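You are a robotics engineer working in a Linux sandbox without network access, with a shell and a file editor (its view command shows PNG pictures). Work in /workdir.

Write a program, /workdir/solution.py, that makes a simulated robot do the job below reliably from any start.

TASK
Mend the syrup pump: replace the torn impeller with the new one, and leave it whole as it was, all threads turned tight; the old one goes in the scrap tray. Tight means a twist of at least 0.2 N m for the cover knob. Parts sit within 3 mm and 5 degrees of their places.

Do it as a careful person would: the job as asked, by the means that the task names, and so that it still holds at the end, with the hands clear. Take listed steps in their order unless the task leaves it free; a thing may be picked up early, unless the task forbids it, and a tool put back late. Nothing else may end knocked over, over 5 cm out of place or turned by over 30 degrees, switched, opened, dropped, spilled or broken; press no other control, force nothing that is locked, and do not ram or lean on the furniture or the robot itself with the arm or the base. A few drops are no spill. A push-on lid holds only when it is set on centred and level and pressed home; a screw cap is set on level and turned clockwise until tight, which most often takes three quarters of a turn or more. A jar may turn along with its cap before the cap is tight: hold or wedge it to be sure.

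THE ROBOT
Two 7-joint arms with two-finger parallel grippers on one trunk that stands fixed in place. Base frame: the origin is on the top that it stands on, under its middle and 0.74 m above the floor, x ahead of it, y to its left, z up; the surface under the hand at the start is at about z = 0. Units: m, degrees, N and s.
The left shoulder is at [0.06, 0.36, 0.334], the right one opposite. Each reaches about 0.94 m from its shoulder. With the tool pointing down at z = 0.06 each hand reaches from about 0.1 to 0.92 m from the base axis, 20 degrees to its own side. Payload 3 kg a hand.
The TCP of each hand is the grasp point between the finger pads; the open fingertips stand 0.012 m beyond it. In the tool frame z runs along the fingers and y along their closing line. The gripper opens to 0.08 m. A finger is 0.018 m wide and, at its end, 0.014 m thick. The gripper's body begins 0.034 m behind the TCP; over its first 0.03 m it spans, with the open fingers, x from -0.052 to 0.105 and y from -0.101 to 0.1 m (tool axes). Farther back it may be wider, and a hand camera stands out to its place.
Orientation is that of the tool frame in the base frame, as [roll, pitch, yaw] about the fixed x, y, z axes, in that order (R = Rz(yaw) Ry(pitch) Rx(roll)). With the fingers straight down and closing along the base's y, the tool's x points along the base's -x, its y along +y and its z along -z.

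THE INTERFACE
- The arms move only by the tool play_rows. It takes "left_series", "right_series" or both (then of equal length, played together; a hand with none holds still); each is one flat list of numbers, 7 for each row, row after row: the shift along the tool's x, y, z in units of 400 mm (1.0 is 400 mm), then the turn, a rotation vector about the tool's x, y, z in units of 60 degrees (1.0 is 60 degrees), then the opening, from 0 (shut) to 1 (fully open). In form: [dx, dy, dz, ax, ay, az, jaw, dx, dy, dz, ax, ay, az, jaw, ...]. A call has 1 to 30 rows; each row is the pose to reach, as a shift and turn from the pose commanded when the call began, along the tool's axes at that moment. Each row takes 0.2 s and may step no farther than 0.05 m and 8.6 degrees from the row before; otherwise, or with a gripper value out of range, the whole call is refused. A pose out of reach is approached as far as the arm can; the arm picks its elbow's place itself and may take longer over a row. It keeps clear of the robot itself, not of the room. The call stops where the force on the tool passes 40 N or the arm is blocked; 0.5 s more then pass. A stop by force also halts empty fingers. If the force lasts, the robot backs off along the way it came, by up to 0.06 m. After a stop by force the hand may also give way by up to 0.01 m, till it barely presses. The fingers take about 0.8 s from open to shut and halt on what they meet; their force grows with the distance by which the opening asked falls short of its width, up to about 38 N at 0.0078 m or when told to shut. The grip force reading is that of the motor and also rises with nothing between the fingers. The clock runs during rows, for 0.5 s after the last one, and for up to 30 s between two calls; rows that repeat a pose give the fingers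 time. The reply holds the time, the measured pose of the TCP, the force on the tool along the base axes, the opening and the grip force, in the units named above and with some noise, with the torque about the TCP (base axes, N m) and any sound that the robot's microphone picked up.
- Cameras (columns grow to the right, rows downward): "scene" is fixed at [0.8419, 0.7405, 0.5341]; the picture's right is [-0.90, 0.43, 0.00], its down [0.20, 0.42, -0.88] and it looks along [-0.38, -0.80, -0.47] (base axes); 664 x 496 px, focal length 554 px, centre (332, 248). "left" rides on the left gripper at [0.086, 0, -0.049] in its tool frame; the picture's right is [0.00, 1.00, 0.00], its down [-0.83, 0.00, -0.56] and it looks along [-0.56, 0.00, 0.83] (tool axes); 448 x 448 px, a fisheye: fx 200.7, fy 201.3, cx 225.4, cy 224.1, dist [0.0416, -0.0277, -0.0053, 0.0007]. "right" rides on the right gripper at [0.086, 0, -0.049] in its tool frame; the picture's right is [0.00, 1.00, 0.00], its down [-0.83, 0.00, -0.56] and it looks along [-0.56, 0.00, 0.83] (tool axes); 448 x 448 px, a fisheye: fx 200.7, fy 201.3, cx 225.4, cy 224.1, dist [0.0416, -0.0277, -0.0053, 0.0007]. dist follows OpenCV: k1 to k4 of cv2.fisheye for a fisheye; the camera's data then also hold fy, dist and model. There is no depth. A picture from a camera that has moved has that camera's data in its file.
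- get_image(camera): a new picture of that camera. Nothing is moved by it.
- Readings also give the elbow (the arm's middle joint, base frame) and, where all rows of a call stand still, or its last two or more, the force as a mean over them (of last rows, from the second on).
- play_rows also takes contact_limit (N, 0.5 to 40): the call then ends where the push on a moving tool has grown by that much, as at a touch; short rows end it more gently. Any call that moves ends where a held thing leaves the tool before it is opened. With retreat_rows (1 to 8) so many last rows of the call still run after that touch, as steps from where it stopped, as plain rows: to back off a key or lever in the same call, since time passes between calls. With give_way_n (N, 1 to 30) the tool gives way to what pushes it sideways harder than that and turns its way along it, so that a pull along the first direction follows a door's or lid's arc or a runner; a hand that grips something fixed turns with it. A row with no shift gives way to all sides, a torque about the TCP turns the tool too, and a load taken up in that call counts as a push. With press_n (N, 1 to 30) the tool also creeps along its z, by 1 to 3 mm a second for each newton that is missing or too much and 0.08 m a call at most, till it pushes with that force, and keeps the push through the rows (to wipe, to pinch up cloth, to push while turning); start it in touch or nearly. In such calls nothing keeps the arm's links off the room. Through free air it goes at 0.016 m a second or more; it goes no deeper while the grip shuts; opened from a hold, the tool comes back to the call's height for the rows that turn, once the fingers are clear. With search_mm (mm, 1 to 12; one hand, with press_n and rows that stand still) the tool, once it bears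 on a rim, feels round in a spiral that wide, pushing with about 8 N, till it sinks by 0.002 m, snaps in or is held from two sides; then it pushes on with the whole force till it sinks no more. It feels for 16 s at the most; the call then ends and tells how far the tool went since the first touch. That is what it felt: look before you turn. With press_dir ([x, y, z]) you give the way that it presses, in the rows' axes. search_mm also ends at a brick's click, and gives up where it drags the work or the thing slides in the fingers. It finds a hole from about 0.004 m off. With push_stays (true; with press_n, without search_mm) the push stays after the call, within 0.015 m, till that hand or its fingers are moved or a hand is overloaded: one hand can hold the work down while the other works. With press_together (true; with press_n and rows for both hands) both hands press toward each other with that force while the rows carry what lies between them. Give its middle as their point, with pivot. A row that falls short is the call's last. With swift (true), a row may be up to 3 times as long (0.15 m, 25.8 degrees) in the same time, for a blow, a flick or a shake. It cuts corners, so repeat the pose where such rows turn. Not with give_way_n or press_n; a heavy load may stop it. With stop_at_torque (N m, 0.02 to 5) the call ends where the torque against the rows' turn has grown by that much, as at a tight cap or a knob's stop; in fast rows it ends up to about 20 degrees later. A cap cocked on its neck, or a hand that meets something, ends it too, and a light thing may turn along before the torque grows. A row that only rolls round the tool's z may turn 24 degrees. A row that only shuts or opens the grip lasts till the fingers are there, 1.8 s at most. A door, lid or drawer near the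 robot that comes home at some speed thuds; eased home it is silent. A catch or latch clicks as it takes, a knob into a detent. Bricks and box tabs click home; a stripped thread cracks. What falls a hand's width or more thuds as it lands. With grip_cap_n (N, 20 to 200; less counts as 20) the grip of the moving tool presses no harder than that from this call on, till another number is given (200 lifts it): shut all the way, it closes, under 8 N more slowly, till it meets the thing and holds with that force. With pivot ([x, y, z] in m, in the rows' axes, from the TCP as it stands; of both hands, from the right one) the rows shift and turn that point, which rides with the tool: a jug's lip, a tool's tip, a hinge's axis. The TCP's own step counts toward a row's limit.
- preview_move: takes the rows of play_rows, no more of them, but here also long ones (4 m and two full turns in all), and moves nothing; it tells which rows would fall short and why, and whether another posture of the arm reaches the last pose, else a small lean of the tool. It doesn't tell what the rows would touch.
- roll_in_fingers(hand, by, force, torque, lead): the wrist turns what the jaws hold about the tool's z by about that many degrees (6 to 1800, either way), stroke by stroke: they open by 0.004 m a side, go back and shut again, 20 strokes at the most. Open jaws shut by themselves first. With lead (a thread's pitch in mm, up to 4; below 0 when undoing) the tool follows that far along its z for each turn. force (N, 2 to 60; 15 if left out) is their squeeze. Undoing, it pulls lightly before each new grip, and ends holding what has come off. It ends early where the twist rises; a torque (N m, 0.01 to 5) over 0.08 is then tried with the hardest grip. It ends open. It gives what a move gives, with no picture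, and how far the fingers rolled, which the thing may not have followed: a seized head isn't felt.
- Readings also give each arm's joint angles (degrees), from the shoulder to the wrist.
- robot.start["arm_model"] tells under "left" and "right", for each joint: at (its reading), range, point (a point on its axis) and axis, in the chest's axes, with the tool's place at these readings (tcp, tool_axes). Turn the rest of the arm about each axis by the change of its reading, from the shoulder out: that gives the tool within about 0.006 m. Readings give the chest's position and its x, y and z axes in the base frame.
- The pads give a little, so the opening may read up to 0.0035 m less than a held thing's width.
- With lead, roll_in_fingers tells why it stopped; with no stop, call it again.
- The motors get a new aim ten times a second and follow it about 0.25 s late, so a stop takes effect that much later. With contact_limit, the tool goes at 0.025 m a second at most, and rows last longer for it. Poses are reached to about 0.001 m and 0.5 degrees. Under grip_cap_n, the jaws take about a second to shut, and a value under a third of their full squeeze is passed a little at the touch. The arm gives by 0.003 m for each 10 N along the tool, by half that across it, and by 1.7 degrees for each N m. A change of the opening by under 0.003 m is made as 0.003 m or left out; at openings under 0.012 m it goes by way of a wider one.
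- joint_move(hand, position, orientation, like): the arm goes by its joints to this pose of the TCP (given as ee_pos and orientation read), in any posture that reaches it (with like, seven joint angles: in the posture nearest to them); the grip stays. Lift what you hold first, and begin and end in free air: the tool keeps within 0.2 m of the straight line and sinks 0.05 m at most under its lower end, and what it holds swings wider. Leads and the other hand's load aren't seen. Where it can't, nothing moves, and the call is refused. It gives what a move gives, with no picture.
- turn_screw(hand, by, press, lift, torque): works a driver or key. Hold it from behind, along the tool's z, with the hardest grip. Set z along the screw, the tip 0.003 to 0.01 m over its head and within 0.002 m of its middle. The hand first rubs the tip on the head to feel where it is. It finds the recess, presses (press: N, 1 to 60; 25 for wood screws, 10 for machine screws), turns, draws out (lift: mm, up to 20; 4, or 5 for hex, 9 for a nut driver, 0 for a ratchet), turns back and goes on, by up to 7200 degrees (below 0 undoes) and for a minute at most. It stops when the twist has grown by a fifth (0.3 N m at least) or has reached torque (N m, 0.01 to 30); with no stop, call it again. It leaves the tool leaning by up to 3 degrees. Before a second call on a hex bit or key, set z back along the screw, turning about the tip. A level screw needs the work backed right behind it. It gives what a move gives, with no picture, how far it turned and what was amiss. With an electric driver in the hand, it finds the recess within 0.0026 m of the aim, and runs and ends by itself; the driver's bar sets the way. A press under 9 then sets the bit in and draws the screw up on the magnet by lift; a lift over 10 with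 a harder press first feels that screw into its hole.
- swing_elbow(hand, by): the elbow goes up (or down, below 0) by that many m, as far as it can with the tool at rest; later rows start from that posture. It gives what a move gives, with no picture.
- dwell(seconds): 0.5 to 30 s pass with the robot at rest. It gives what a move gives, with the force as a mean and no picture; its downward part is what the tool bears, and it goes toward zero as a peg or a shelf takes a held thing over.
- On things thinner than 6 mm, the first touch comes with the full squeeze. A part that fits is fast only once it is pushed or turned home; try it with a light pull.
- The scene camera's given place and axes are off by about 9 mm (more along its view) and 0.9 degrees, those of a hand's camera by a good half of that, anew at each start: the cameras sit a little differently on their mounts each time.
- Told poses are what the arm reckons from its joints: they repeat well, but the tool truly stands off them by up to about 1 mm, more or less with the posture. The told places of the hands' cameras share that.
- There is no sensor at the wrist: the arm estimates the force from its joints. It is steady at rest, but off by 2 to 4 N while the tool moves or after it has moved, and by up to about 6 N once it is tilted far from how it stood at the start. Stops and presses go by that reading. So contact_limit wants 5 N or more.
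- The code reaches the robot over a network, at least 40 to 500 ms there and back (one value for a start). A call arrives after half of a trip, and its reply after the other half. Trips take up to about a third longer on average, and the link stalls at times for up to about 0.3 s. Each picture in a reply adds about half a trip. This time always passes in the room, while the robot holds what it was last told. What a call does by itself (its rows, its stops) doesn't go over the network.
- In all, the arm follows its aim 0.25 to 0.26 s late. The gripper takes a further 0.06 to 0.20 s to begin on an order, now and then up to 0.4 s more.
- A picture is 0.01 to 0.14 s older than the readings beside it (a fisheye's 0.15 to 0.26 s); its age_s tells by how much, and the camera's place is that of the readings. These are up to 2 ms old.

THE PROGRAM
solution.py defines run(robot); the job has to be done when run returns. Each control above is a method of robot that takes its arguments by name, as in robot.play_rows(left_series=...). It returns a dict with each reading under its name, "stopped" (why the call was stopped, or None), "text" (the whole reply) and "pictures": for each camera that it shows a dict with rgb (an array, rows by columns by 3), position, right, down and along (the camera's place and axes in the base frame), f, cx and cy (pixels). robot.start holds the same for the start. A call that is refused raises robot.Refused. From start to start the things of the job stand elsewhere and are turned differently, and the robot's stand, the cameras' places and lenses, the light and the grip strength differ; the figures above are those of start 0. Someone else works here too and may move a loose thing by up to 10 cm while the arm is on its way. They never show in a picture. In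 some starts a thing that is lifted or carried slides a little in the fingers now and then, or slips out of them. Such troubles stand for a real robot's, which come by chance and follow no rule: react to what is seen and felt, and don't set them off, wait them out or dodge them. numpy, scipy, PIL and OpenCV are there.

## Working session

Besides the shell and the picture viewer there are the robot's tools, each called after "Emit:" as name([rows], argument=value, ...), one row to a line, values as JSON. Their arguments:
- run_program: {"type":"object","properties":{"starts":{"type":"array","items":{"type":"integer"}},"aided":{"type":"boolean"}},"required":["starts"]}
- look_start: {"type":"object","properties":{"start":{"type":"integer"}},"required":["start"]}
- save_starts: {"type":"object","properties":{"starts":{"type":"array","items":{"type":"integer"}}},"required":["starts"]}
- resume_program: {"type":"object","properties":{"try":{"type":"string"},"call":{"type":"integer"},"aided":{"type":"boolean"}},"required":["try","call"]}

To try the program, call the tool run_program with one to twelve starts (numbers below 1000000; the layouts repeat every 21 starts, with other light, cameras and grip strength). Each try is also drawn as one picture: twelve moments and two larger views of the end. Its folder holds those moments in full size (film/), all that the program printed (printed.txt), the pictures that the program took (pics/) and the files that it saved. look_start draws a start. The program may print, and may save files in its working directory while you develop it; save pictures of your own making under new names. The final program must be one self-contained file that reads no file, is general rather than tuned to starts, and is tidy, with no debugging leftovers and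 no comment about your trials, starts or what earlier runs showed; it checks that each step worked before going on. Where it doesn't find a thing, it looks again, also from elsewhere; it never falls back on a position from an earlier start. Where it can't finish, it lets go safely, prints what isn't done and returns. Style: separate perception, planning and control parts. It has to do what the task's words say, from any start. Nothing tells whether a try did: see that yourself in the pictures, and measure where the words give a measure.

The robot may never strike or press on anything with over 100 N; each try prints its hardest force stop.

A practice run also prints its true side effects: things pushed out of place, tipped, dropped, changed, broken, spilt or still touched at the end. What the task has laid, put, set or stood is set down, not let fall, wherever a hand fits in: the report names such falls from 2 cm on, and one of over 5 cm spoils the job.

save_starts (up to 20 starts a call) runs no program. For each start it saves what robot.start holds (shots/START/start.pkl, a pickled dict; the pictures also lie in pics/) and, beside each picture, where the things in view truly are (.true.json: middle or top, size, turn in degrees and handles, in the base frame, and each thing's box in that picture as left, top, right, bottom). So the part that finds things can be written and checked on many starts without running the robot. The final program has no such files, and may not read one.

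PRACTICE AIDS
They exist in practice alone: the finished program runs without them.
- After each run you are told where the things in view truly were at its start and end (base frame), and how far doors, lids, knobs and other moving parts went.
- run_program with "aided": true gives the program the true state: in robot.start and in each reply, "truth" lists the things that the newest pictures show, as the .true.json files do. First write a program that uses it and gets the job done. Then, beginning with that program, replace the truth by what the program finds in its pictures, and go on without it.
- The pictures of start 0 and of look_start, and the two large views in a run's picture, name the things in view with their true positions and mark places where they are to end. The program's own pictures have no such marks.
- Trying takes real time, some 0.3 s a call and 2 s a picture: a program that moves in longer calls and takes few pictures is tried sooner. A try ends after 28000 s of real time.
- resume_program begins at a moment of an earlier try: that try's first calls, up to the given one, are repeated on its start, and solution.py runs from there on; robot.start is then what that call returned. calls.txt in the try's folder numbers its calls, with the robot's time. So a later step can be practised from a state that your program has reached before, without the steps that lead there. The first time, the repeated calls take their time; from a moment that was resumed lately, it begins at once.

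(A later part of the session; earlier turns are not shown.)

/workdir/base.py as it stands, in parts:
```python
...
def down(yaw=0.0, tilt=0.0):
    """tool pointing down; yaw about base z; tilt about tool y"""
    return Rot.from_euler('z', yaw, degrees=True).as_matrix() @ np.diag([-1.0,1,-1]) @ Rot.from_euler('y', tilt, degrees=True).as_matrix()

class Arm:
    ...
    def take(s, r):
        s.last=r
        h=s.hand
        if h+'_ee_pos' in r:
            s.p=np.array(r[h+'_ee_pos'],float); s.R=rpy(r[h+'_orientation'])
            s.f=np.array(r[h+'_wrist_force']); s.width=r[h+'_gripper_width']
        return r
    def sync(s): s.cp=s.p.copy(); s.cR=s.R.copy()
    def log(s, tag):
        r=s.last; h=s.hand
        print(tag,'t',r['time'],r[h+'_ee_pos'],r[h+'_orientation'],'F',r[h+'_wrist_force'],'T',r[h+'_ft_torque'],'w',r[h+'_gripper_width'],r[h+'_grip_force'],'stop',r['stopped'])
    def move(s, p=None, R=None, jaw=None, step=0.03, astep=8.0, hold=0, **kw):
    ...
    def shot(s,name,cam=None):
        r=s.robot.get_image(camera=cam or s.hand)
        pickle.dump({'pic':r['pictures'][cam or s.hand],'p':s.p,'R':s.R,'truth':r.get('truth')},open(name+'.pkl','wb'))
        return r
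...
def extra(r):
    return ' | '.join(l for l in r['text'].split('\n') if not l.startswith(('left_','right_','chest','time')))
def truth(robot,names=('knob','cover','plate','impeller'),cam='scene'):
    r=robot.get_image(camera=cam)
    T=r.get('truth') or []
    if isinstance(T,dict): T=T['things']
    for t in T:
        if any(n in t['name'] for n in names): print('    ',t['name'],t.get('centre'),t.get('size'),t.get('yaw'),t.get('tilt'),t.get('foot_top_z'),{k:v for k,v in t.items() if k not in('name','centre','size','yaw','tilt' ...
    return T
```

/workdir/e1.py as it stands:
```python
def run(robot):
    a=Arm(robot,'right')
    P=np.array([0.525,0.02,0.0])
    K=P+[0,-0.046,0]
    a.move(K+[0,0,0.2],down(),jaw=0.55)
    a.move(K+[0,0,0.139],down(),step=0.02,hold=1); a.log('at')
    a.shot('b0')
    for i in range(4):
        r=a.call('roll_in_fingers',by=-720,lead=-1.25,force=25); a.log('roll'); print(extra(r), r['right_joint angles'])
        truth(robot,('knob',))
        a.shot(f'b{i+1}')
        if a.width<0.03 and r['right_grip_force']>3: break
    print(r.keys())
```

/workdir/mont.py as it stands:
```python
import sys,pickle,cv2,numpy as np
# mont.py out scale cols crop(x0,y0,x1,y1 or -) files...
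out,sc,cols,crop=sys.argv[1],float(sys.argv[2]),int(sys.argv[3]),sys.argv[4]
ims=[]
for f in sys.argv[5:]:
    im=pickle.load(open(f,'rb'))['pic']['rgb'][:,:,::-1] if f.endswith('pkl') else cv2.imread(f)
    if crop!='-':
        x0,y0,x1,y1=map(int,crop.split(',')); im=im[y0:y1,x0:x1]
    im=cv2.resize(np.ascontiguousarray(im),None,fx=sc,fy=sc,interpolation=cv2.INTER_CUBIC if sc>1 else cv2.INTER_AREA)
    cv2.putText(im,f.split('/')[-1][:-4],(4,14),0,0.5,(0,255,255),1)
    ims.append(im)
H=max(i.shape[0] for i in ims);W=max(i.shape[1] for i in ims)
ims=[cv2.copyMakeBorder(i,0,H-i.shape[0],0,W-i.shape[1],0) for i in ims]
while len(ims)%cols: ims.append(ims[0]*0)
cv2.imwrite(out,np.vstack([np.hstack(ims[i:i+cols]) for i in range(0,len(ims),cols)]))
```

Emit:
run_program(starts=[0], aided=true)

```text
start 0: the program ran to its end; ended at 198 s after 15 calls; force stops 0; side effects: pump knob is still touched; picture: runs/004_start0/film.png
truly, at the start (base frame, m): new impeller middle [0.418, 0.157, 0.026], turned 37.0 degrees; wear plate middle [0.525, 0.02, 0.096], turned 90.0 degrees; pump cover middle [0.525, 0.02, 0.113], turned 90.0 degrees; cover knob middle [0.525, -0.026, 0.124], turned 90.0 degrees; cover knob middle [0.525, 0.066, 0.124], turned 90.0 degrees; scrap tray top [0.535, 0.3, 0.012], turned 90.0 degrees; scrap tray middle [0.535, 0.3, 0.02], turned 90.0 degrees; stapler arm middle [0.34, 0.659, 0.201], turned to -0.0 degrees (shut 0.0, open 9.0); stapler middle [0.34, 0.66, 0.176], turned -100.0 degrees; tape dispenser middle [0.55, 0.65, 0.196], turned -90.0 degrees; syrup pump middle [0.525, 0.02, 0.062], turned 90.0 degrees; syrup pump board middle [0.535, 0.02, 0.008], turned 90.0 degrees; syrup pump leaflet middle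 [0.179, 0.063, 0.133], turned 90.0 degrees
truly, at the end (base frame, m): new impeller middle [0.418, 0.157, 0.026], turned 37.0 degrees; wear plate middle [0.525, 0.02, 0.096], turned 90.0 degrees; pump cover middle [0.525, 0.02, 0.113], turned 90.0 degrees; cover knob middle [0.525, -0.025, 0.135], turned -9.0 degrees; cover knob middle [0.525, 0.066, 0.124], turned 90.0 degrees; scrap tray top [0.535, 0.3, 0.012], turned 90.0 degrees; syrup pump middle [0.525, 0.02, 0.062], turned 90.0 degrees; syrup pump board middle [0.535, 0.02, 0.008], turned 90.0 degrees; scrap tray middle [0.535, 0.3, 0.02], turned 90.0 degrees; syrup pump leaflet middle [0.179, 0.063, 0.133], turned 90.0 degrees; stapler arm middle [0.34, 0.659, 0.201], turned to -0.0 degrees (shut 0.0, open 9.0); stapler middle [0.34, 0.66, 0.176], turned -100.0 degrees; tape dispenser middle [0.55, 0.65, 0.196], turned -90.0 degrees
truly, parts that move: stapler arm turns from 0 (shut) to 9 (open) degrees: -0 at the start, -0 to -0 on the way, -0 at the end
at t 3.9 [0.525, -0.026, 0.1392] [-180.0, 0.0, 180.0] F [-1.8, 0.4, 1.1] T [-0.18, -0.02, -0.05] w 0.0439 0.1 stop None
roll t 56.2 [0.5248, -0.026, 0.1414] [179.9, 0.5, 0.4] F [-2.3, -0.9, 1.9] T [-0.24, -0.18, 0.11] w 0.0415 0.0 stop None
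fingers rolled: -720.0 | strokes: 5 [-5.0, 26.6, 41.2, 121.2, -26.0, 41.6, -127.2]
     cover knob [0.525, -0.026, 0.126] [0.028, 0.028, 0.032] 90.0 0 [0.11, 0.142] {}
     cover knob [0.525, 0.066, 0.124] [0.028, 0.028, 0.032] 90.0 0 [0.108, 0.14] {}
roll t 117.5 [0.5249, -0.0258, 0.1441] [178.9, 0.7, 0.8] F [-0.4, 0.9, -0.3] T [-0.18, -0.04, 0.12] w 0.0416 0.0 stop None
fingers rolled: -720.0 | strokes: 5 [-4.0, 26.3, 40.5, 120.5, -25.8, 43.1, -127.5]
     cover knob [0.525, -0.026, 0.128] [0.028, 0.028, 0.032] 90.0 0 [0.112, 0.144] {}
     cover knob [0.525, 0.066, 0.124] [0.028, 0.028, 0.032] 90.0 0 [0.108, 0.14] {}
roll t 178.7 [0.5251, -0.0257, 0.1458] [178.4, 0.8, 1.4] F [-0.1, 1.4, 0.5] T [-0.36, 0.08, 0.05] w 0.0416 0.1 stop None
fingers rolled: -720.0 | strokes: 5 [-3.3, 26.0, 40.0, 120.2, -25.4, 43.8, -128.3]
     cover knob [0.525, -0.026, 0.13] [0.028, 0.028, 0.032] 91.0 0 [0.114, 0.146] {}
     cover knob [0.525, 0.066, 0.124] [0.028, 0.028, 0.032] 90.0 0 [0.108, 0.14] {}
roll t 197.5 [0.5249, -0.0246, 0.151] [-179.7, 1.5, 81.5] F [-0.4, 0.0, 0.7] T [-0.12, 0.12, 0.12] w 0.0265 22.3 stop it has come off its thread and is still held
fingers rolled: -260.0 | strokes: 2 | stopped: it has come off its thread and is still held [-15.9, 32.1, 53.9, 119.3, -36.6, 48.1, -201.1]
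     cover knob [0.525, -0.025, 0.135] [0.028, 0.028, 0.032] -9.0 3 [0.118, 0.152] {}
     cover knob [0.525, 0.066, 0.124] [0.028, 0.028, 0.032] 90.0 0 [0.108, 0.14] {}
dict_keys(['stopped', 'text', 'time', 'left_ee_pos', 'left_orientation', 'left_wrist_force', 'left_ft_torque', 'left_gripper_width', 'left_grip_force', 'left_joint angles', 'left_elbow', 'right_ee_pos', 'right_orientation', 'right_wrist_force', 'right_ft_torque', 'right_gripper_width', 'right_grip_force', 'right_joint angles', 'right_elbow', 'chest position', 'chest axes', 'fingers rolled', 'strokes', 'truth', 'pictures'])
```

```bash
cd /workdir; ls -l --time-style=full-iso runs/004_start0 | head -20; cat runs/004_start0/calls.txt; ls -l --time-style=full-iso e1.py; python3 mont.py v/a.png 2.5 4 140,220,310,360 runs/004_start0/b[0134].pkl
```

```text
total 4236
-rw-r--r-- 1 agent agent  604669 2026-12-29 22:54:34.226458153 +0000 b0.pkl
-rw-r--r-- 1 agent agent  604669 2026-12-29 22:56:43.562214621 +0000 b1.pkl
-rw-r--r-- 1 agent agent  604669 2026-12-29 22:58:40.773596297 +0000 b2.pkl
-rw-r--r-- 1 agent agent  604669 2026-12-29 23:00:38.922500404 +0000 b3.pkl
-rw-r--r-- 1 agent agent  604669 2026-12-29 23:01:17.863901427 +0000 b4.pkl
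-rw-r--r-- 1 agent agent     321 1970-01-01 00:00:00.000000000 +0000 calls.txt
drwxr-xr-x 2 agent agent    4096 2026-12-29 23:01:34.336058261 +0000 film
-rw-r--r-- 1 agent agent 1285461 1970-01-01 00:00:00.000000000 +0000 film.png
drwxr-xr-x 2 agent agent    4096 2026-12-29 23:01:17.854256970 +0000 pics
-rw-r--r-- 1 agent agent    2142 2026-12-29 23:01:17.863901427 +0000 printed.txt
-rw-r--r-- 1 agent agent    3483 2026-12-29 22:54:30.552239325 +0000 solution.py
1 2.4 s play_rows
2 3.9 s play_rows
3 4.0 s get_image
4 56.2 s roll_in_fingers
5 56.2 s get_image
6 56.3 s get_image
7 117.5 s roll_in_fingers
8 117.5 s get_image
9 117.6 s get_image
10 178.7 s roll_in_fingers
11 178.7 s get_image
12 178.8 s get_image
13 197.5 s roll_in_fingers
14 197.5 s get_image
15 197.6 s get_image
-rw-r--r-- 1 agent agent 495 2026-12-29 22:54:15.960864578 +0000 e1.py
```

View /workdir/v/a.png

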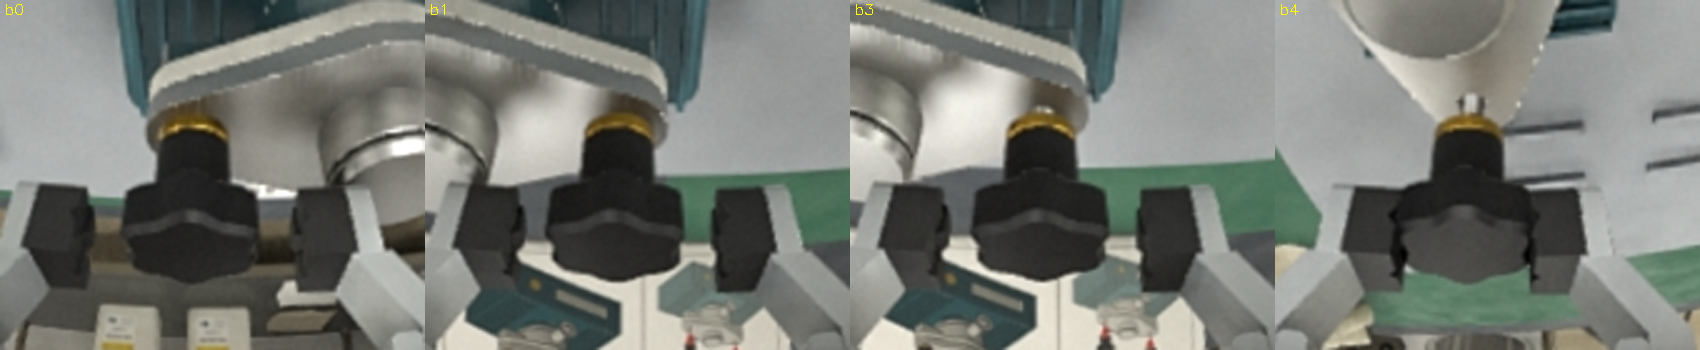

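```bash
cd /workdir; cat >> base.py <<'E'
def rows(a, poses, **kw):
    """poses: list of (p,R,jaw)"""
    out=[]; prev=np.zeros(3)
    for q,Q,j in poses:
        rv=Rot.from_matrix(a.cR.T@Q).as_rotvec()
        n=np.linalg.norm(rv)
        if n>1e-6:
            c=[rv+k*2*np.pi*rv/n for k in(-1,0,1)]
        else:
            m=np.linalg.norm(prev); c=[rv]+([prev/m*2*np.pi] if m>1 else [])
        rv=min(c,key=lambda v:np.linalg.norm(v-prev)); prev=rv
        out+=list(a.cR.T@(np.array(q)-a.cp)/0.4)+list(np.degrees(rv)/60)+[j]
    r=a.take(a.robot.play_rows(**{a.hand+'_series':[float(x) for x in out]},**kw))
    a.jaw=poses[-1][2]
    if r['stopped'] or 'press_n' in kw or 'give_way_n' in kw: a.sync()
    else: a.cp,a.cR=np.array(poses[-1][0],float),poses[-1][1]
    return r
def spin(p0,y0,y1,dz,jaw,step=23.5):
    n=int(math.ceil(abs(y1-y0)/step))
    return [(np.array(p0)+[0,0,dz*k/n],down(y0+(y1-y0)*k/n),jaw) for k in range(1,n+1)]
E
cat > e1.py <<'E'
def run(robot):
    a=Arm(robot,'right'); a.jaw=0
    P=np.array([0.525,0.02,0.0])
    a.log('start')
    a.move(a.p+[0,0,0.03]); a.log('up')
    a.move(None,down(180))
    a.move(None,down(90)); a.log('lev'); a.shot('c0'); truth(robot,('knob',))
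    S=np.array([0.50,-0.10,0])
    a.move(S+[0,0,0.18]); a.move(S+[0,0,0.047]); a.log('low')
    a.move(S+[0,0,0.036],step=0.002,contact_limit=5); a.log('touch'); truth(robot,('knob',))
    a.move(jaw=0.55); a.log('open'); a.move(S+[0,0,0.07]); a.shot('c1'); truth(robot,('knob',))
    a.move(S+[0,0,0.2])
    K=P+[0,0.046,0]
    a.move(K+[0,0,0.2],down(0)); a.move(K+[0,0,0.17],down(-60))
    z=0.139
    a.move(K+[0,0,z],step=0.02,hold=1); a.log('at')
    for i in range(10):
        p=K+[0,0,z]
        r=rows(a,[(p,down(-60),0)]); a.log('shut')
        r=rows(a,spin(p,-60,240,0.00083,0)); a.log('turn'); print(r['right_joint angles'], extra(r))
        z+=0.00083; p=K+[0,0,z]
        r=rows(a,[(p+[0,0,0.003],down(240),0)]); a.log('pull')
        truth(robot,('knob',))
        if a.p[2]>z+0.002 and a.f[2]>-4: break
        r=rows(a,[(p,down(240),0),(p,down(240),0.5)]+spin(p,240,-60,0,0.5)); a.log('back')
E
cat base.py e1.py > solution.py
```

```text
(no output)
```

Emit:
resume_program(try="runs/004_start0", call=13, aided=true)

```text
start 0: the program ran to its end; ended at 286 s after 56 calls; force stops 0; side effects: pump knob is still touched; picture: runs/005_start0/film.png
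truly, at the start (base frame, m): new impeller middle [0.418, 0.157, 0.026], turned 37.0 degrees; wear plate middle [0.525, 0.02, 0.096], turned 90.0 degrees; pump cover middle [0.525, 0.02, 0.113], turned 90.0 degrees; cover knob middle [0.525, -0.026, 0.124], turned 90.0 degrees; cover knob middle [0.525, 0.066, 0.124], turned 90.0 degrees; scrap tray top [0.535, 0.3, 0.012], turned 90.0 degrees; scrap tray middle [0.535, 0.3, 0.02], turned 90.0 degrees; stapler arm middle [0.34, 0.659, 0.201], turned to -0.0 degrees (shut 0.0, open 9.0); stapler middle [0.34, 0.66, 0.176], turned -100.0 degrees; tape dispenser middle [0.55, 0.65, 0.196], turned -90.0 degrees; syrup pump middle [0.525, 0.02, 0.062], turned 90.0 degrees; syrup pump board middle [0.535, 0.02, 0.008], turned 90.0 degrees; syrup pump leaflet middle [0.179, 0.063, 0.133], turned 90.0 degrees
truly, at the end (base frame, m): new impeller middle [0.418, 0.157, 0.026], turned 37.0 degrees; wear plate middle [0.525, 0.02, 0.096], turned 90.0 degrees; pump cover middle [0.525, 0.02, 0.113], turned 90.0 degrees; cover knob middle [0.5, -0.1, 0.024], turned 180.0 degrees; cover knob middle [0.524, 0.066, 0.134], turned -30.0 degrees; scrap tray top [0.535, 0.3, 0.012], turned 90.0 degrees; syrup pump middle [0.525, 0.02, 0.062], turned 90.0 degrees; syrup pump board middle [0.535, 0.02, 0.008], turned 90.0 degrees; scrap tray middle [0.535, 0.3, 0.02], turned 90.0 degrees; syrup pump leaflet middle [0.179, 0.063, 0.133], turned 90.0 degrees; stapler arm middle [0.34, 0.659, 0.201], turned to -0.0 degrees (shut 0.0, open 9.0); stapler middle [0.34, 0.66, 0.176], turned -100.0 degrees; tape dispenser middle [0.55, 0.65, 0.196], turned -90.0 degrees
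truly, parts that move: stapler arm turns from 0 (shut) to 9 (open) degrees: -0 at the start, -0 to -0 on the way, -0 at the end
65 37.5 stop None
     cover knob [0.5, -0.1, 0.024] [0.028, 0.028, 0.032] 180.0 0 [0.008, 0.04] {}
     cover knob [0.525, 0.066, 0.128] [0.028, 0.028, 0.032] 150.0 0 [0.112, 0.144] {}
back t 262.7 [0.5243, 0.0657, 0.143] [179.7, -0.1, 119.6] F [-2.5, 1.5, 0.6] T [-0.49, -0.17, 0.04] w 0.0406 0.1 stop None
shut t 263.8 [0.5245, 0.0661, 0.1432] [179.6, -0.1, 119.8] F [1.7, 1.6, 0.7] T [-0.26, -0.03, 0.06] w 0.0263 38.1 stop None
turn t 267.0 [0.5251, 0.0659, 0.1441] [-180.0, -0.1, 60.1] F [-2.0, 1.9, 1.8] T [-0.27, -0.04, 0.13] w 0.0263 37.6 stop None
[-9.8, 48.3, 60.2, 105.9, -50.3, 57.3, -167.6] right joints allow a turn about the tool's z of: [350.0, -50.0]
pull t 267.7 [0.5251, 0.0659, 0.1441] [180.0, -0.1, 59.9] F [-0.3, 3.9, -5.7] T [-0.23, -0.14, 0.14] w 0.0263 38.5 stop None
     cover knob [0.5, -0.1, 0.024] [0.028, 0.028, 0.032] 180.0 0 [0.008, 0.04] {}
     cover knob [0.525, 0.066, 0.129] [0.028, 0.028, 0.032] 90.0 0 [0.113, 0.145] {}
back t 271.6 [0.5248, 0.0654, 0.1442] [179.7, 0.3, 119.7] F [-2.4, 1.5, 0.1] T [-0.32, -0.09, 0.14] w 0.0403 0.0 stop None
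shut t 272.7 [0.525, 0.0656, 0.1442] [179.7, 0.3, 119.8] F [-1.9, 3.0, -1.2] T [-0.38, -0.19, 0.01] w 0.0263 37.5 stop None
turn t 275.8 [0.5248, 0.0658, 0.145] [180.0, -0.2, 60.1] F [-1.3, 0.9, 1.7] T [-0.17, 0.02, 0.06] w 0.0263 37.8 stop None
[-9.8, 47.9, 60.0, 106.1, -49.9, 56.9, -167.8] right joints allow a turn about the tool's z of: [350.0, -50.0]
pull t 276.6 [0.5248, 0.0658, 0.145] [-180.0, -0.2, 59.9] F [0.2, 1.1, -3.2] T [-0.18, -0.01, 0.07] w 0.0263 37.9 stop None
     cover knob [0.5, -0.1, 0.024] [0.028, 0.028, 0.032] 180.0 0 [0.008, 0.04] {}
     cover knob [0.525, 0.066, 0.13] [0.028, 0.028, 0.032] 30.0 0 [0.114, 0.146] {}
back t 280.4 [0.5244, 0.0661, 0.1443] [179.7, -0.1, 119.5] F [-2.3, 0.3, 0.9] T [-0.29, -0.07, 0.12] w 0.0403 0.1 stop None
shut t 281.7 [0.5248, 0.066, 0.1442] [179.7, -0.1, 119.8] F [-0.4, 0.8, 1.2] T [-0.25, -0.03, 0.05] w 0.0265 37.9 stop None
turn t 284.8 [0.5249, 0.0657, 0.1451] [179.6, -0.3, 60.1] F [-2.0, 2.9, 2.9] T [-0.48, 0.02, 0.1] w 0.0265 37.8 stop None
[-9.8, 47.7, 60.0, 106.3, -50.3, 56.8, -167.5] right joints allow a turn about the tool's z of: [350.0, -50.0]
pull t 285.6 [0.5242, 0.066, 0.148] [179.7, -0.3, 59.9] F [-1.5, 0.9, 3.3] T [-0.18, 0.05, 0.05] w 0.0265 38.1 stop None
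     cover knob [0.5, -0.1, 0.024] [0.028, 0.028, 0.032] 180.0 0 [0.008, 0.04] {}
     cover knob [0.524, 0.066, 0.134] [0.028, 0.028, 0.032] -30.0 0 [0.117, 0.15] {}
```

```bash
cd /workdir; head -34 runs/005_start0/printed.txt | cut -c1-170; tail -3 runs/005_start0/calls.txt; ls -l --time-style=full-iso runs/005_start0 | cut -c25-
```

```text
start t 197.5 [0.5248, -0.0247, 0.1511] [-179.7, 1.5, 81.5] F [-0.4, 0.0, 0.7] T [-0.12, 0.12, 0.12] w 0.0265 22.6 stop it has come off its thread and is still held
up t 198.2 [0.5252, -0.0254, 0.1816] [-179.7, 1.5, 81.5] F [-0.2, 0.6, 1.4] T [-0.18, 0.07, -0.07] w 0.0263 36.9 stop None
lev t 203.9 [0.5254, -0.0249, 0.181] [179.8, 0.0, -89.6] F [-0.4, 3.6, 0.2] T [-0.65, -0.13, 0.05] w 0.0263 37.4 stop None
     cover knob [0.525, -0.025, 0.165] [0.028, 0.028, 0.032] -180.0 2 [0.149, 0.182] {}
     cover knob [0.525, 0.066, 0.124] [0.028, 0.028, 0.032] 90.0 0 [0.108, 0.14] {}
low t 206.8 [0.5006, -0.0995, 0.0476] [179.8, 0.0, -90.0] F [0.1, 0.7, 1.6] T [-0.19, 0.16, 0.05] w 0.0263 37.2 stop None
touch t 208.6 [0.5003, -0.1, 0.0399] [179.7, 0.0, -90.0] F [-1.6, 1.5, 0.6] T [-0.19, -0.14, 0.09] w 0.0263 37.2 stop stopped in row 6 (right hand): the force on the tool
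     cover knob [0.5, -0.1, 0.024] [0.028, 0.028, 0.032] 180.0 1 [0.008, 0.04] {}
     cover knob [0.525, 0.066, 0.124] [0.028, 0.028, 0.032] 90.0 0 [0.108, 0.14] {}
open t 209.6 [0.5003, -0.1, 0.0398] [179.7, 0.0, -90.0] F [-1.3, 1.3, 0.7] T [-0.17, -0.12, 0.09] w 0.0443 0.1 stop None
     cover knob [0.5, -0.1, 0.024] [0.028, 0.028, 0.032] 180.0 0 [0.008, 0.04] {}
     cover knob [0.525, 0.066, 0.124] [0.028, 0.028, 0.032] 90.0 0 [0.108, 0.14] {}
at t 218.5 [0.5249, 0.0659, 0.1388] [179.7, 0.2, 120.2] F [0.3, -1.2, -0.1] T [0.02, 0.06, 0.11] w 0.0443 0.1 stop None
shut t 219.5 [0.5253, 0.066, 0.1389] [179.7, 0.2, 120.2] F [1.8, 0.7, 0.0] T [0.17, 0.01, 0.16] w 0.0264 38.4 stop None
turn t 222.6 [0.5249, 0.0658, 0.1397] [-180.0, -0.2, 60.4] F [-0.4, 0.2, 1.3] T [-0.18, 0.0, 0.04] w 0.0263 38.0 stop None
[-9.8, 48.7, 59.9, 106.0, -50.9, 56.9, -167.6] right joints allow a turn about the tool's z of: [350.0, -50.0]
pull t 223.4 [0.5249, 0.0658, 0.1397] [180.0, -0.2, 60.3] F [1.2, 2.5, -5.5] T [-0.12, -0.02, 0.08] w 0.0263 37.0 stop None
     cover knob [0.5, -0.1, 0.024] [0.028, 0.028, 0.032] 180.0 0 [0.008, 0.04] {}
     cover knob [0.525, 0.066, 0.125] [0.028, 0.028, 0.032] 30.0 0 [0.109, 0.141] {}
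back t 227.2 [0.5249, 0.0654, 0.1402] [-180.0, 0.1, 119.4] F [-0.8, 0.3, 2.9] T [-0.23, -0.01, 0.06] w 0.0403 0.1 stop None
shut t 228.2 [0.525, 0.0659, 0.1398] [179.9, 0.1, 120.1] F [1.6, 1.0, 2.6] T [-0.18, -0.02, 0.01] w 0.0264 38.2 stop None
turn t 231.3 [0.5247, 0.0662, 0.1405] [179.9, -0.2, 60.2] F [-1.3, 0.3, 0.3] T [-0.08, 0.02, 0.05] w 0.0263 38.3 stop None
[-9.9, 48.8, 60.2, 106.0, -51.1, 57.1, -167.4] right joints allow a turn about the tool's z of: [350.0, -50.0]
pull t 232.0 [0.5247, 0.0662, 0.1405] [179.9, -0.2, 60.1] F [0.6, 2.3, -6.6] T [-0.09, -0.04, 0.05] w 0.0263 38.2 stop None
     cover knob [0.5, -0.1, 0.024] [0.028, 0.028, 0.032] 180.0 0 [0.008, 0.04] {}
     cover knob [0.525, 0.066, 0.126] [0.028, 0.028, 0.032] -30.0 0 [0.11, 0.142] {}
back t 236.1 [0.5245, 0.0659, 0.1405] [179.8, 0.0, 119.5] F [-0.7, 1.4, 0.9] T [-0.3, -0.05, 0.04] w 0.0403 0.1 stop None
shut t 237.2 [0.5248, 0.0662, 0.1405] [179.8, 0.0, 120.3] F [0.9, 2.9, -1.3] T [-0.35, -0.08, -0.01] w 0.0264 38.2 stop None
turn t 240.4 [0.5247, 0.066, 0.1414] [-180.0, -0.2, 60.0] F [-1.9, 0.4, 2.1] T [-0.01, -0.07, 0.09] w 0.0263 38.5 stop None
[-9.8, 48.5, 60.0, 106.1, -50.7, 56.9, -167.4] right joints allow a turn about the tool's z of: [350.0, -50.0]
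pull t 241.1 [0.5247, 0.0659, 0.1415] [-180.0, -0.2, 60.0] F [-0.4, 2.1, -5.6] T [0.03, -0.12, 0.14] w 0.0263 37.9 stop None
     cover knob [0.5, -0.1, 0.024] [0.028, 0.028, 0.032] 180.0 0 [0.008, 0.04] {}
     cover knob [0.525, 0.066, 0.126] [0.028, 0.028, 0.032] -90.0 0 [0.11, 0.142] {}
back t 244.9 [0.5245, 0.0656, 0.1416] [179.7, -0.1, 119.8] F [-1.5, 1.2, 1.6] T [-0.07, -0.13, 0.13] w 0.0403 0.1 stop None
67 284.8 s play_rows
68 285.6 s play_rows
69 285.6 s get_image

  604669 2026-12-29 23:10:00.782024777 +0000 c0.pkl
  605040 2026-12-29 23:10:09.955019908 +0000 c1.pkl
    1455 1970-01-01 00:00:00.000000000 +0000 calls.txt
    4096 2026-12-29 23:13:55.244089512 +0000 film
 1352733 1970-01-01 00:00:00.000000000 +0000 film.png
    4096 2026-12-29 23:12:53.218607133 +0000 pics
    7604 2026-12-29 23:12:53.228086896 +0000 printed.txt
    5057 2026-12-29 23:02:46.158585620 +0000 solution.py
```

```bash
cd /workdir; cat > e1.py <<'E'
def run(robot):
    a=Arm(robot,'right'); a.jaw=0
    P=np.array([0.525,0.02,0.0])
    a.move(a.p+[0,0,0.03]); a.log('up')
    a.move(None,down(165))
    a.move(None,down(90))
    S=np.array([0.58,-0.10,0])
    a.move(S+[0,0,0.18]); a.move(S+[0,0,0.045]); a.log('low')
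    a.move(S+[0,0,0.036],step=0.002,contact_limit=5); a.log('touch')
    a.move(jaw=0.55); a.move(S+[0,0,0.07]); truth(robot,('knob',))
    a.move(S+[0,0,0.2])
    a.move(P+[0,0,0.17],down(90)); a.shot('d0')
    a.move(P+[0,0,0.16],down(0)); a.shot('d1')
    a.move(P+[0,0,0.16],down(90))
    a.move(P+[0,0,0.123],step=0.02); a.log('at'); a.shot('d2')
    a.move(jaw=0); a.log('shut'); a.shot('d3')
    a.move(P+[0,0,0.153],step=0.005); a.log('lift'); a.shot('d4'); truth(robot,('cover','plate','torn'))
    a.move(P+[0,0,0.2]); a.shot('d5'); a.shot('d5s','scene')
    C=np.array([0.625,-0.18,0])
    a.move(C+[0,0,0.2]); a.move(C+[0,0,0.05]); a.shot('d6')
    a.move(C+[0,0,0.03],step=0.002,contact_limit=5); a.log('touch'); a.shot('d7')
    a.move(jaw=0.6); a.move(C+[0,0,0.08]); a.shot('d8'); truth(robot,('cover','plate','torn'))
    a.move(C+[0,0,0.2],jaw=1)
    a.move(P+[0,0,0.15]); a.shot('e0')
    a.move(P+[0,0,0.15],down(0)); a.shot('e1')
    a.move(P+[0,0,0.15],down(90))
    a.move(P+[0,0,0.103],step=0.01); a.log('at'); a.shot('e2')
    a.move(jaw=0); a.log('shut'); a.shot('e3')
    a.move(P+[0,0,0.14],step=0.005); a.log('lift'); a.shot('e4'); truth(robot,('cover','plate','torn'))
    a.move(P+[0,0,0.2]); a.shot('e5'); a.shot('e5s','scene')
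    C=np.array([0.53,-0.18,0])
    a.move(C+[0,0,0.2]); a.move(C+[0,0,0.04]); a.shot('e6')
    a.move(C+[0,0,0.02],step=0.002,contact_limit=5); a.log('touch'); a.shot('e7')
    a.move(jaw=1); a.move(C+[0,0,0.08]); a.shot('e8'); truth(robot,('cover','plate','torn'))
    a.move(C+[0,0,0.2],jaw=1)
    a.move(P+[0,0,0.15]); a.shot('f0')
    a.move(P+[0,0,0.15],down(0)); a.shot('f1')
    a.move(P+[0.04,0,0.14],down(0,25)); a.shot('f2'); truth(robot,('cover','plate','torn'),'right')
    a.move(P+[0,0,0.15],down(90),jaw=0.5)
E
cat base.py e1.py > solution.py
```

```text
(no output)
```

Emit:
resume_program(try="runs/005_start0", call=68, aided=true)

```text
start 0: the program ran to its end; ended at 358 s after 68 calls; force stops 0; side effects: none; picture: runs/006_start0/film.png
truly, at the start (base frame, m): new impeller middle [0.418, 0.157, 0.026], turned 37.0 degrees; wear plate middle [0.525, 0.02, 0.096], turned 90.0 degrees; pump cover middle [0.525, 0.02, 0.113], turned 90.0 degrees; cover knob middle [0.525, -0.026, 0.124], turned 90.0 degrees; cover knob middle [0.525, 0.066, 0.124], turned 90.0 degrees; scrap tray top [0.535, 0.3, 0.012], turned 90.0 degrees; scrap tray middle [0.535, 0.3, 0.02], turned 90.0 degrees; stapler arm middle [0.34, 0.659, 0.201], turned to -0.0 degrees (shut 0.0, open 9.0); stapler middle [0.34, 0.66, 0.176], turned -100.0 degrees; tape dispenser middle [0.55, 0.65, 0.196], turned -90.0 degrees; syrup pump middle [0.525, 0.02, 0.062], turned 90.0 degrees; syrup pump board middle [0.535, 0.02, 0.008], turned 90.0 degrees; syrup pump leaflet middle [0.179, 0.063, 0.133], turned 90.0 degrees
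truly, at the end (base frame, m): new impeller middle [0.418, 0.157, 0.026], turned 37.0 degrees; wear plate middle [0.53, -0.18, 0.019], turned 90.0 degrees; pump cover middle [0.625, -0.18, 0.028], turned 90.0 degrees; cover knob middle [0.5, -0.1, 0.024], turned 180.0 degrees; cover knob middle [0.58, -0.1, 0.024], turned -180.0 degrees; torn impeller middle [0.525, 0.02, 0.09], turned 90.0 degrees; scrap tray top [0.535, 0.3, 0.012], turned 90.0 degrees; syrup pump middle [0.525, 0.02, 0.062], turned 90.0 degrees; syrup pump board middle [0.535, 0.02, 0.008], turned 90.0 degrees; scrap tray middle [0.535, 0.3, 0.02], turned 90.0 degrees; syrup pump leaflet middle [0.179, 0.063, 0.133], turned 90.0 degrees; stapler arm middle [0.34, 0.659, 0.201], turned to -0.0 degrees (shut 0.0, open 9.0); stapler middle [0.34, 0.66, 0.176], turned -100.0 degrees; tape dispenser middle [0.55, 0.65, 0.196], turned -90.0 degrees
truly, parts that move: stapler arm turns from 0 (shut) to 9 (open) degrees: -0 at the start, -0 to -0 on the way, -0 at the end
p stopped in row 8 (right hand): the force on the tool changed by as much as was asked; the commanded pose now lies on the row's line, as far along as the tool got
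     wear plate [0.525, 0.02, 0.096] [0.116, 0.058, 0.008] 90.0 0 [0.092, 0.1] {}
     pump cover [0.625, -0.18, 0.028] [0.116, 0.058, 0.026] 90.0 0 [0.015, 0.041] {}
     cover knob [0.5, -0.1, 0.024] [0.028, 0.028, 0.032] 180.0 0 [0.008, 0.04] {}
     cover knob [0.58, -0.1, 0.024] [0.028, 0.028, 0.032] -180.0 0 [0.008, 0.04] {}
     torn impeller [0.525, 0.02, 0.09] [0.042, 0.037, 0.036] 90.0 0 [0.072, 0.108] {}
at t 332.9 [0.5255, 0.0199, 0.1032] [-179.8, -0.1, -90.1] F [-2.9, 0.0, 1.4] T [-0.11, -0.35, -0.03] w 0.0798 0.0 stop None
shut t 334.6 [0.525, 0.0198, 0.103] [-180.0, -0.1, -90.1] F [-4.3, 0.4, 2.6] T [0.02, 0.29, 0.11] w 0.0578 37.9 stop None
lift t 336.9 [0.5255, 0.02, 0.1401] [-179.9, -0.1, -90.1] F [-1.6, 1.1, 1.1] T [-0.36, -0.2, 0.18] w 0.0572 35.6 stop None
     wear plate [0.526, 0.02, 0.132] [0.116, 0.058, 0.008] 90.0 1 [0.127, 0.137] {}
     pump cover [0.625, -0.18, 0.028] [0.116, 0.058, 0.026] 90.0 0 [0.015, 0.041] {}
     cover knob [0.5, -0.1, 0.024] [0.028, 0.028, 0.032] 180.0 0 [0.008, 0.04] {}
     cover knob [0.58, -0.1, 0.024] [0.028, 0.028, 0.032] -180.0 0 [0.008, 0.04] {}
     torn impeller [0.525, 0.02, 0.09] [0.042, 0.037, 0.036] 90.0 0 [0.072, 0.108] {}
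touch t 344.5 [0.5303, -0.1798, 0.0267] [-179.9, -0.1, -90.1] F [-1.8, 0.7, 0.5] T [-0.27, 0.08, 0.11] w 0.0572 36.1 stop stopped in row 10 (right hand): the force on the tool changed by as much as was asked; the commanded pose now lies on the row's line, as far along as the tool got
     wear plate [0.53, -0.18, 0.019] [0.116, 0.058, 0.008] 90.0 0 [0.015, 0.023] {}
     pump cover [0.625, -0.18, 0.028] [0.116, 0.058, 0.026] 90.0 0 [0.015, 0.041] {}
     cover knob [0.5, -0.1, 0.024] [0.028, 0.028, 0.032] 180.0 0 [0.008, 0.04] {}
     cover knob [0.58, -0.1, 0.024] [0.028, 0.028, 0.032] -180.0 0 [0.008, 0.04] {}
     torn impeller [0.525, 0.02, 0.09] [0.042, 0.037, 0.036] 90.0 0 [0.072, 0.108] {}
     wear plate [0.53, -0.18, 0.019] [0.116, 0.058, 0.008] 90.0 0 [0.015, 0.023] {}
     pump cover [0.625, -0.18, 0.028] [0.116, 0.058, 0.026] 90.0 0 [0.015, 0.041] {}
     cover knob [0.5, -0.1, 0.024] [0.028, 0.028, 0.032] 180.0 0 [0.008, 0.04] {}
     cover knob [0.58, -0.1, 0.024] [0.028, 0.028, 0.032] -180.0 0 [0.008, 0.04] {}
     torn impeller [0.525, 0.02, 0.09] [0.042, 0.037, 0.036] 90.0 0 [0.072, 0.108] {}
```

```bash
cd /workdir; grep -v '^   ' runs/006_start0/printed.txt | cut -c1-140; cd runs/006_start0; python3 ../../mont.py ../../v/a.png 1.5 4 70,110,380,380 d0.pkl d1.pkl d3.pkl d5.pkl e0.pkl e1.pkl e3.pkl e5.pkl f0.pkl f1.pkl f2.pkl e8.pkl
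```

```text
up t 286.3 [0.5244, 0.0654, 0.1784] [179.6, -0.3, 59.9] F [-1.4, 0.4, -0.4] T [-0.14, -0.03, 0.11] w 0.0265 38.0 stop None
low t 294.7 [0.5812, -0.0995, 0.0447] [179.9, -0.1, -89.9] F [-0.2, 0.7, -1.2] T [-0.11, 0.16, 0.09] w 0.0265 38.0 stop None
touch t 296.5 [0.5806, -0.0998, 0.0384] [179.9, -0.1, -89.9] F [0.3, 0.3, 2.5] T [-0.13, 0.15, 0.16] w 0.0265 38.2 stop stopped in row 5 (ri
at t 308.7 [0.525, 0.0199, 0.1232] [179.8, -0.1, -89.8] F [0.1, -0.2, 1.6] T [-0.15, 0.12, 0.18] w 0.0445 0.0 stop None
shut t 310.2 [0.525, 0.0199, 0.1233] [179.8, -0.1, -89.8] F [0.1, -0.2, 1.7] T [-0.12, 0.06, 0.22] w 0.0319 38.0 stop None
lift t 312.0 [0.5254, 0.0194, 0.1531] [179.8, -0.1, -89.8] F [-2.7, 0.4, -2.3] T [-0.19, -0.22, 0.14] w 0.0319 38.0 stop None
touch t 319.5 [0.6248, -0.18, 0.0381] [179.8, -0.1, -89.8] F [-0.9, 2.7, -0.8] T [-0.48, -0.11, 0.08] w 0.0319 38.8 stop stopped in row 8 (r
at t 332.9 [0.5255, 0.0199, 0.1032] [-179.8, -0.1, -90.1] F [-2.9, 0.0, 1.4] T [-0.11, -0.35, -0.03] w 0.0798 0.0 stop None
shut t 334.6 [0.525, 0.0198, 0.103] [-180.0, -0.1, -90.1] F [-4.3, 0.4, 2.6] T [0.02, 0.29, 0.11] w 0.0578 37.9 stop None
lift t 336.9 [0.5255, 0.02, 0.1401] [-179.9, -0.1, -90.1] F [-1.6, 1.1, 1.1] T [-0.36, -0.2, 0.18] w 0.0572 35.6 stop None
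touch t 344.5 [0.5303, -0.1798, 0.0267] [-179.9, -0.1, -90.1] F [-1.8, 0.7, 0.5] T [-0.27, 0.08, 0.11] w 0.0572 36.1 stop stopped in row 10 
```

View /workdir/v/a.png

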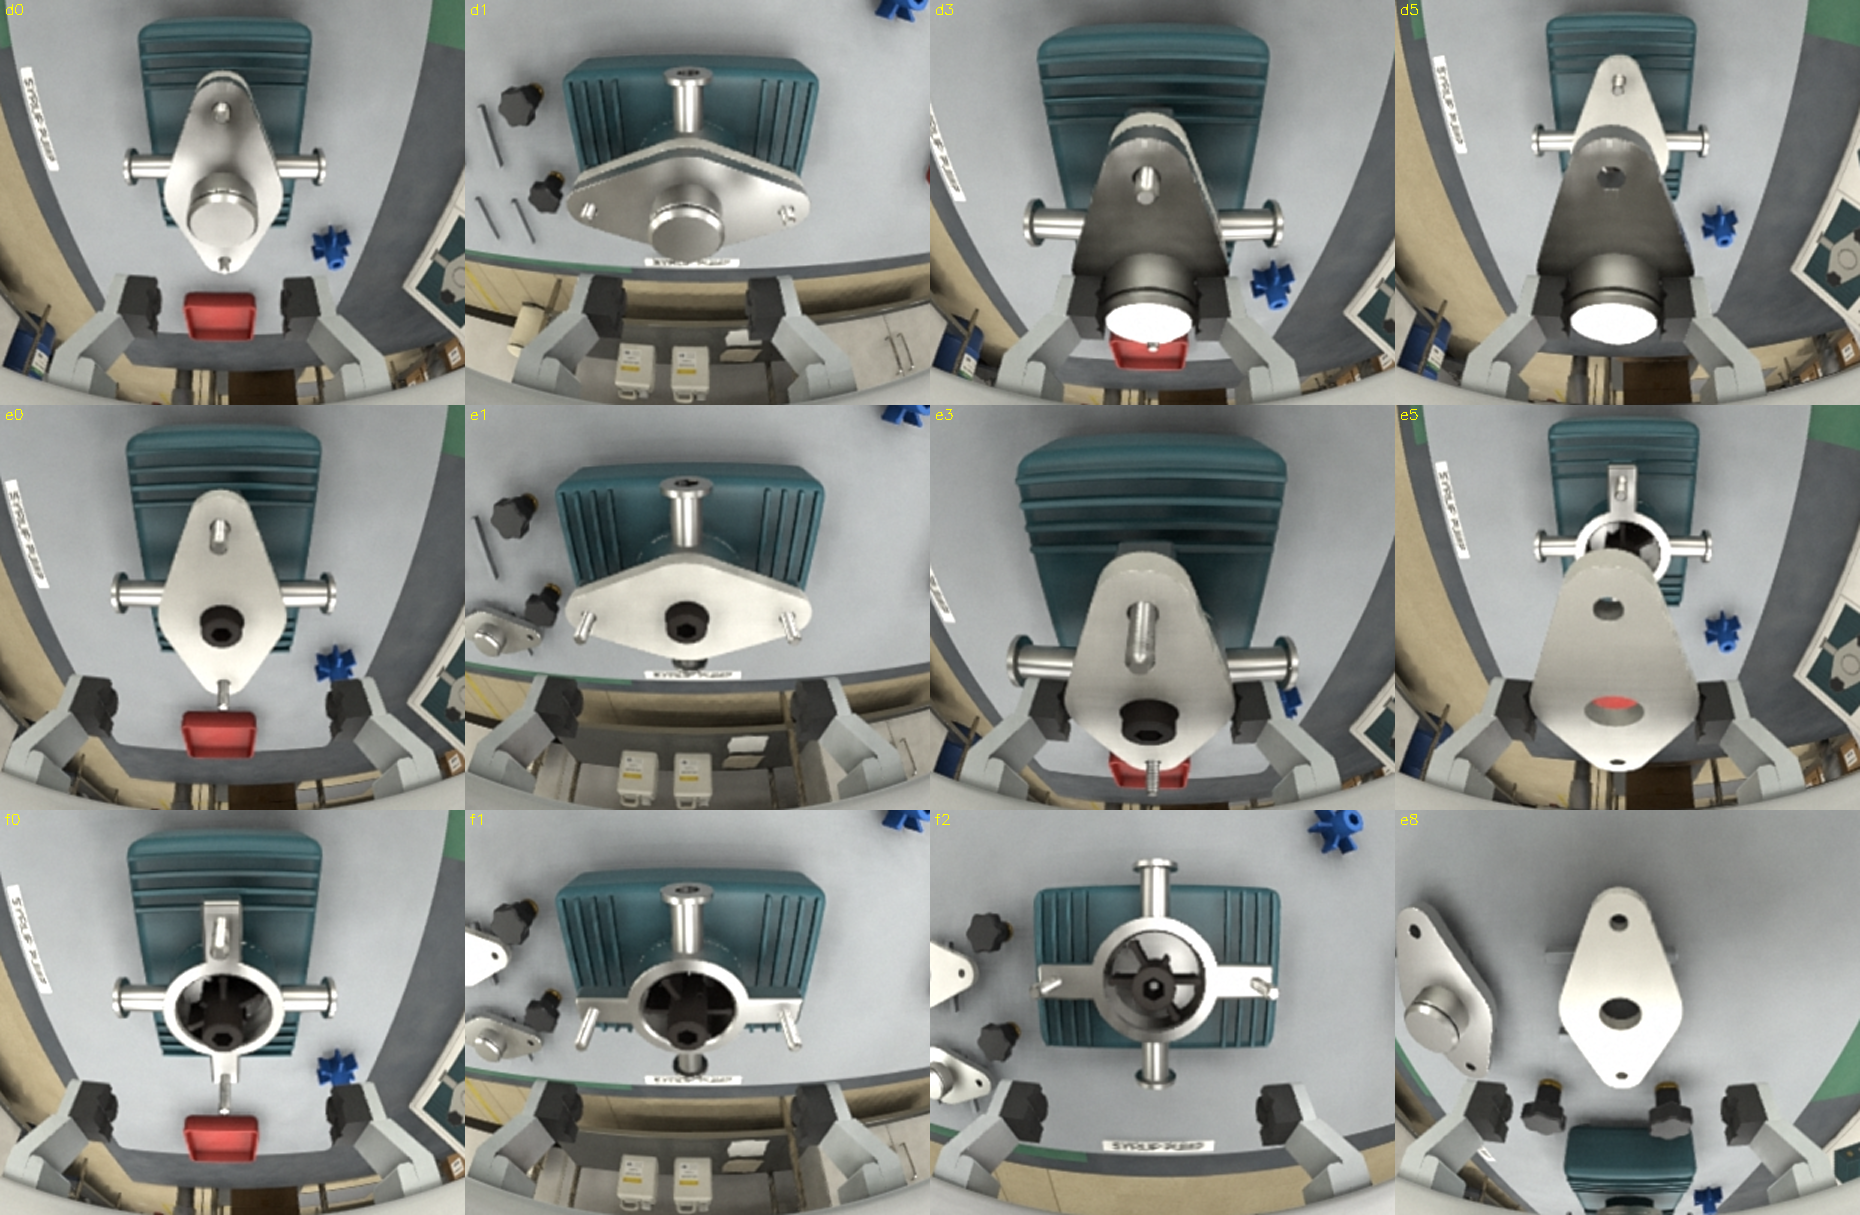

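```bash
cd /workdir; tail -2 runs/006_start0/calls.txt; cat > e1.py <<'E'
def run(robot):
    a=Arm(robot,'right'); a.jaw=0.5
    P=np.array([0.525,0.02,0.0])
    a.move(P+[0,0,0.15],down(90))
    a.move(P+[0,0,0.106],step=0.01); a.log('at'); a.shot('g0')
    a.move(jaw=0); a.log('shut')
    a.move(P+[0,0,0.112],step=0.002); a.log('lift')
    a.move(P+[0,0,0.15],step=0.005); a.log('lift'); a.shot('g1'); truth(robot,('torn',))
    a.move(P+[0,0,0.2])
    T=np.array([0.535,0.3,0])
    a.move(P+[0,0.1,0.2],down(30))
    r=a.move(T+[0,0,0.2],down(0)); a.log('tray'); print(r['right_joint angles'],extra(r)); a.shot('g2s','scene')
    a.move(T+[0,0,0.055]); a.log('tray'); a.shot('g2')
    a.move(T+[0,0,0.04],step=0.002,contact_limit=5); a.log('touch')
    a.move(jaw=0.5); a.move(T+[0,0,0.1]); a.shot('g3'); truth(robot,('torn',))
    a.move(T+[0,0,0.2])
    a.move(P+[0,0,0.2],down(0))
    a.move(P+[0.04,0,0.125],down(0,25)); a.shot('g4')
    a.move(P+[0.0,0,0.135],down(0)); a.shot('g5')
    a.move(P+[0.0,0,0.135],down(90)); a.shot('g6')
    a.move(P+[0.0,0,0.2],down(90))
    N=np.array([0.418,0.157,0]); g=97
    a.move(N+[0,0,0.2],down(g)); a.move(N+[0,0,0.1]); a.shot('h0')
    a.move(N+[0,0,0.042],step=0.01); a.log('at'); a.shot('h1')
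    a.move(jaw=0); a.log('shut'); a.shot('h2')
    a.move(N+[0,0,0.2]); a.shot('h3'); truth(robot,('new',))
    a.move(P+[0,0,0.2],down(90)); a.move(P+[0,0,0.135],hold=2); a.shot('h4'); truth(robot,('new',))
    for z in (0.125,0.118,0.112,0.107,0.102):
        r=a.move(P+[0,0,z],step=0.002,contact_limit=8); a.log('ins'); 
        if r['stopped']: break
    a.shot('h5'); truth(robot,('new',))
E
cat base.py e1.py > solution.py
```

```text
135 355.0 s get_image
136 358.0 s play_rows
```

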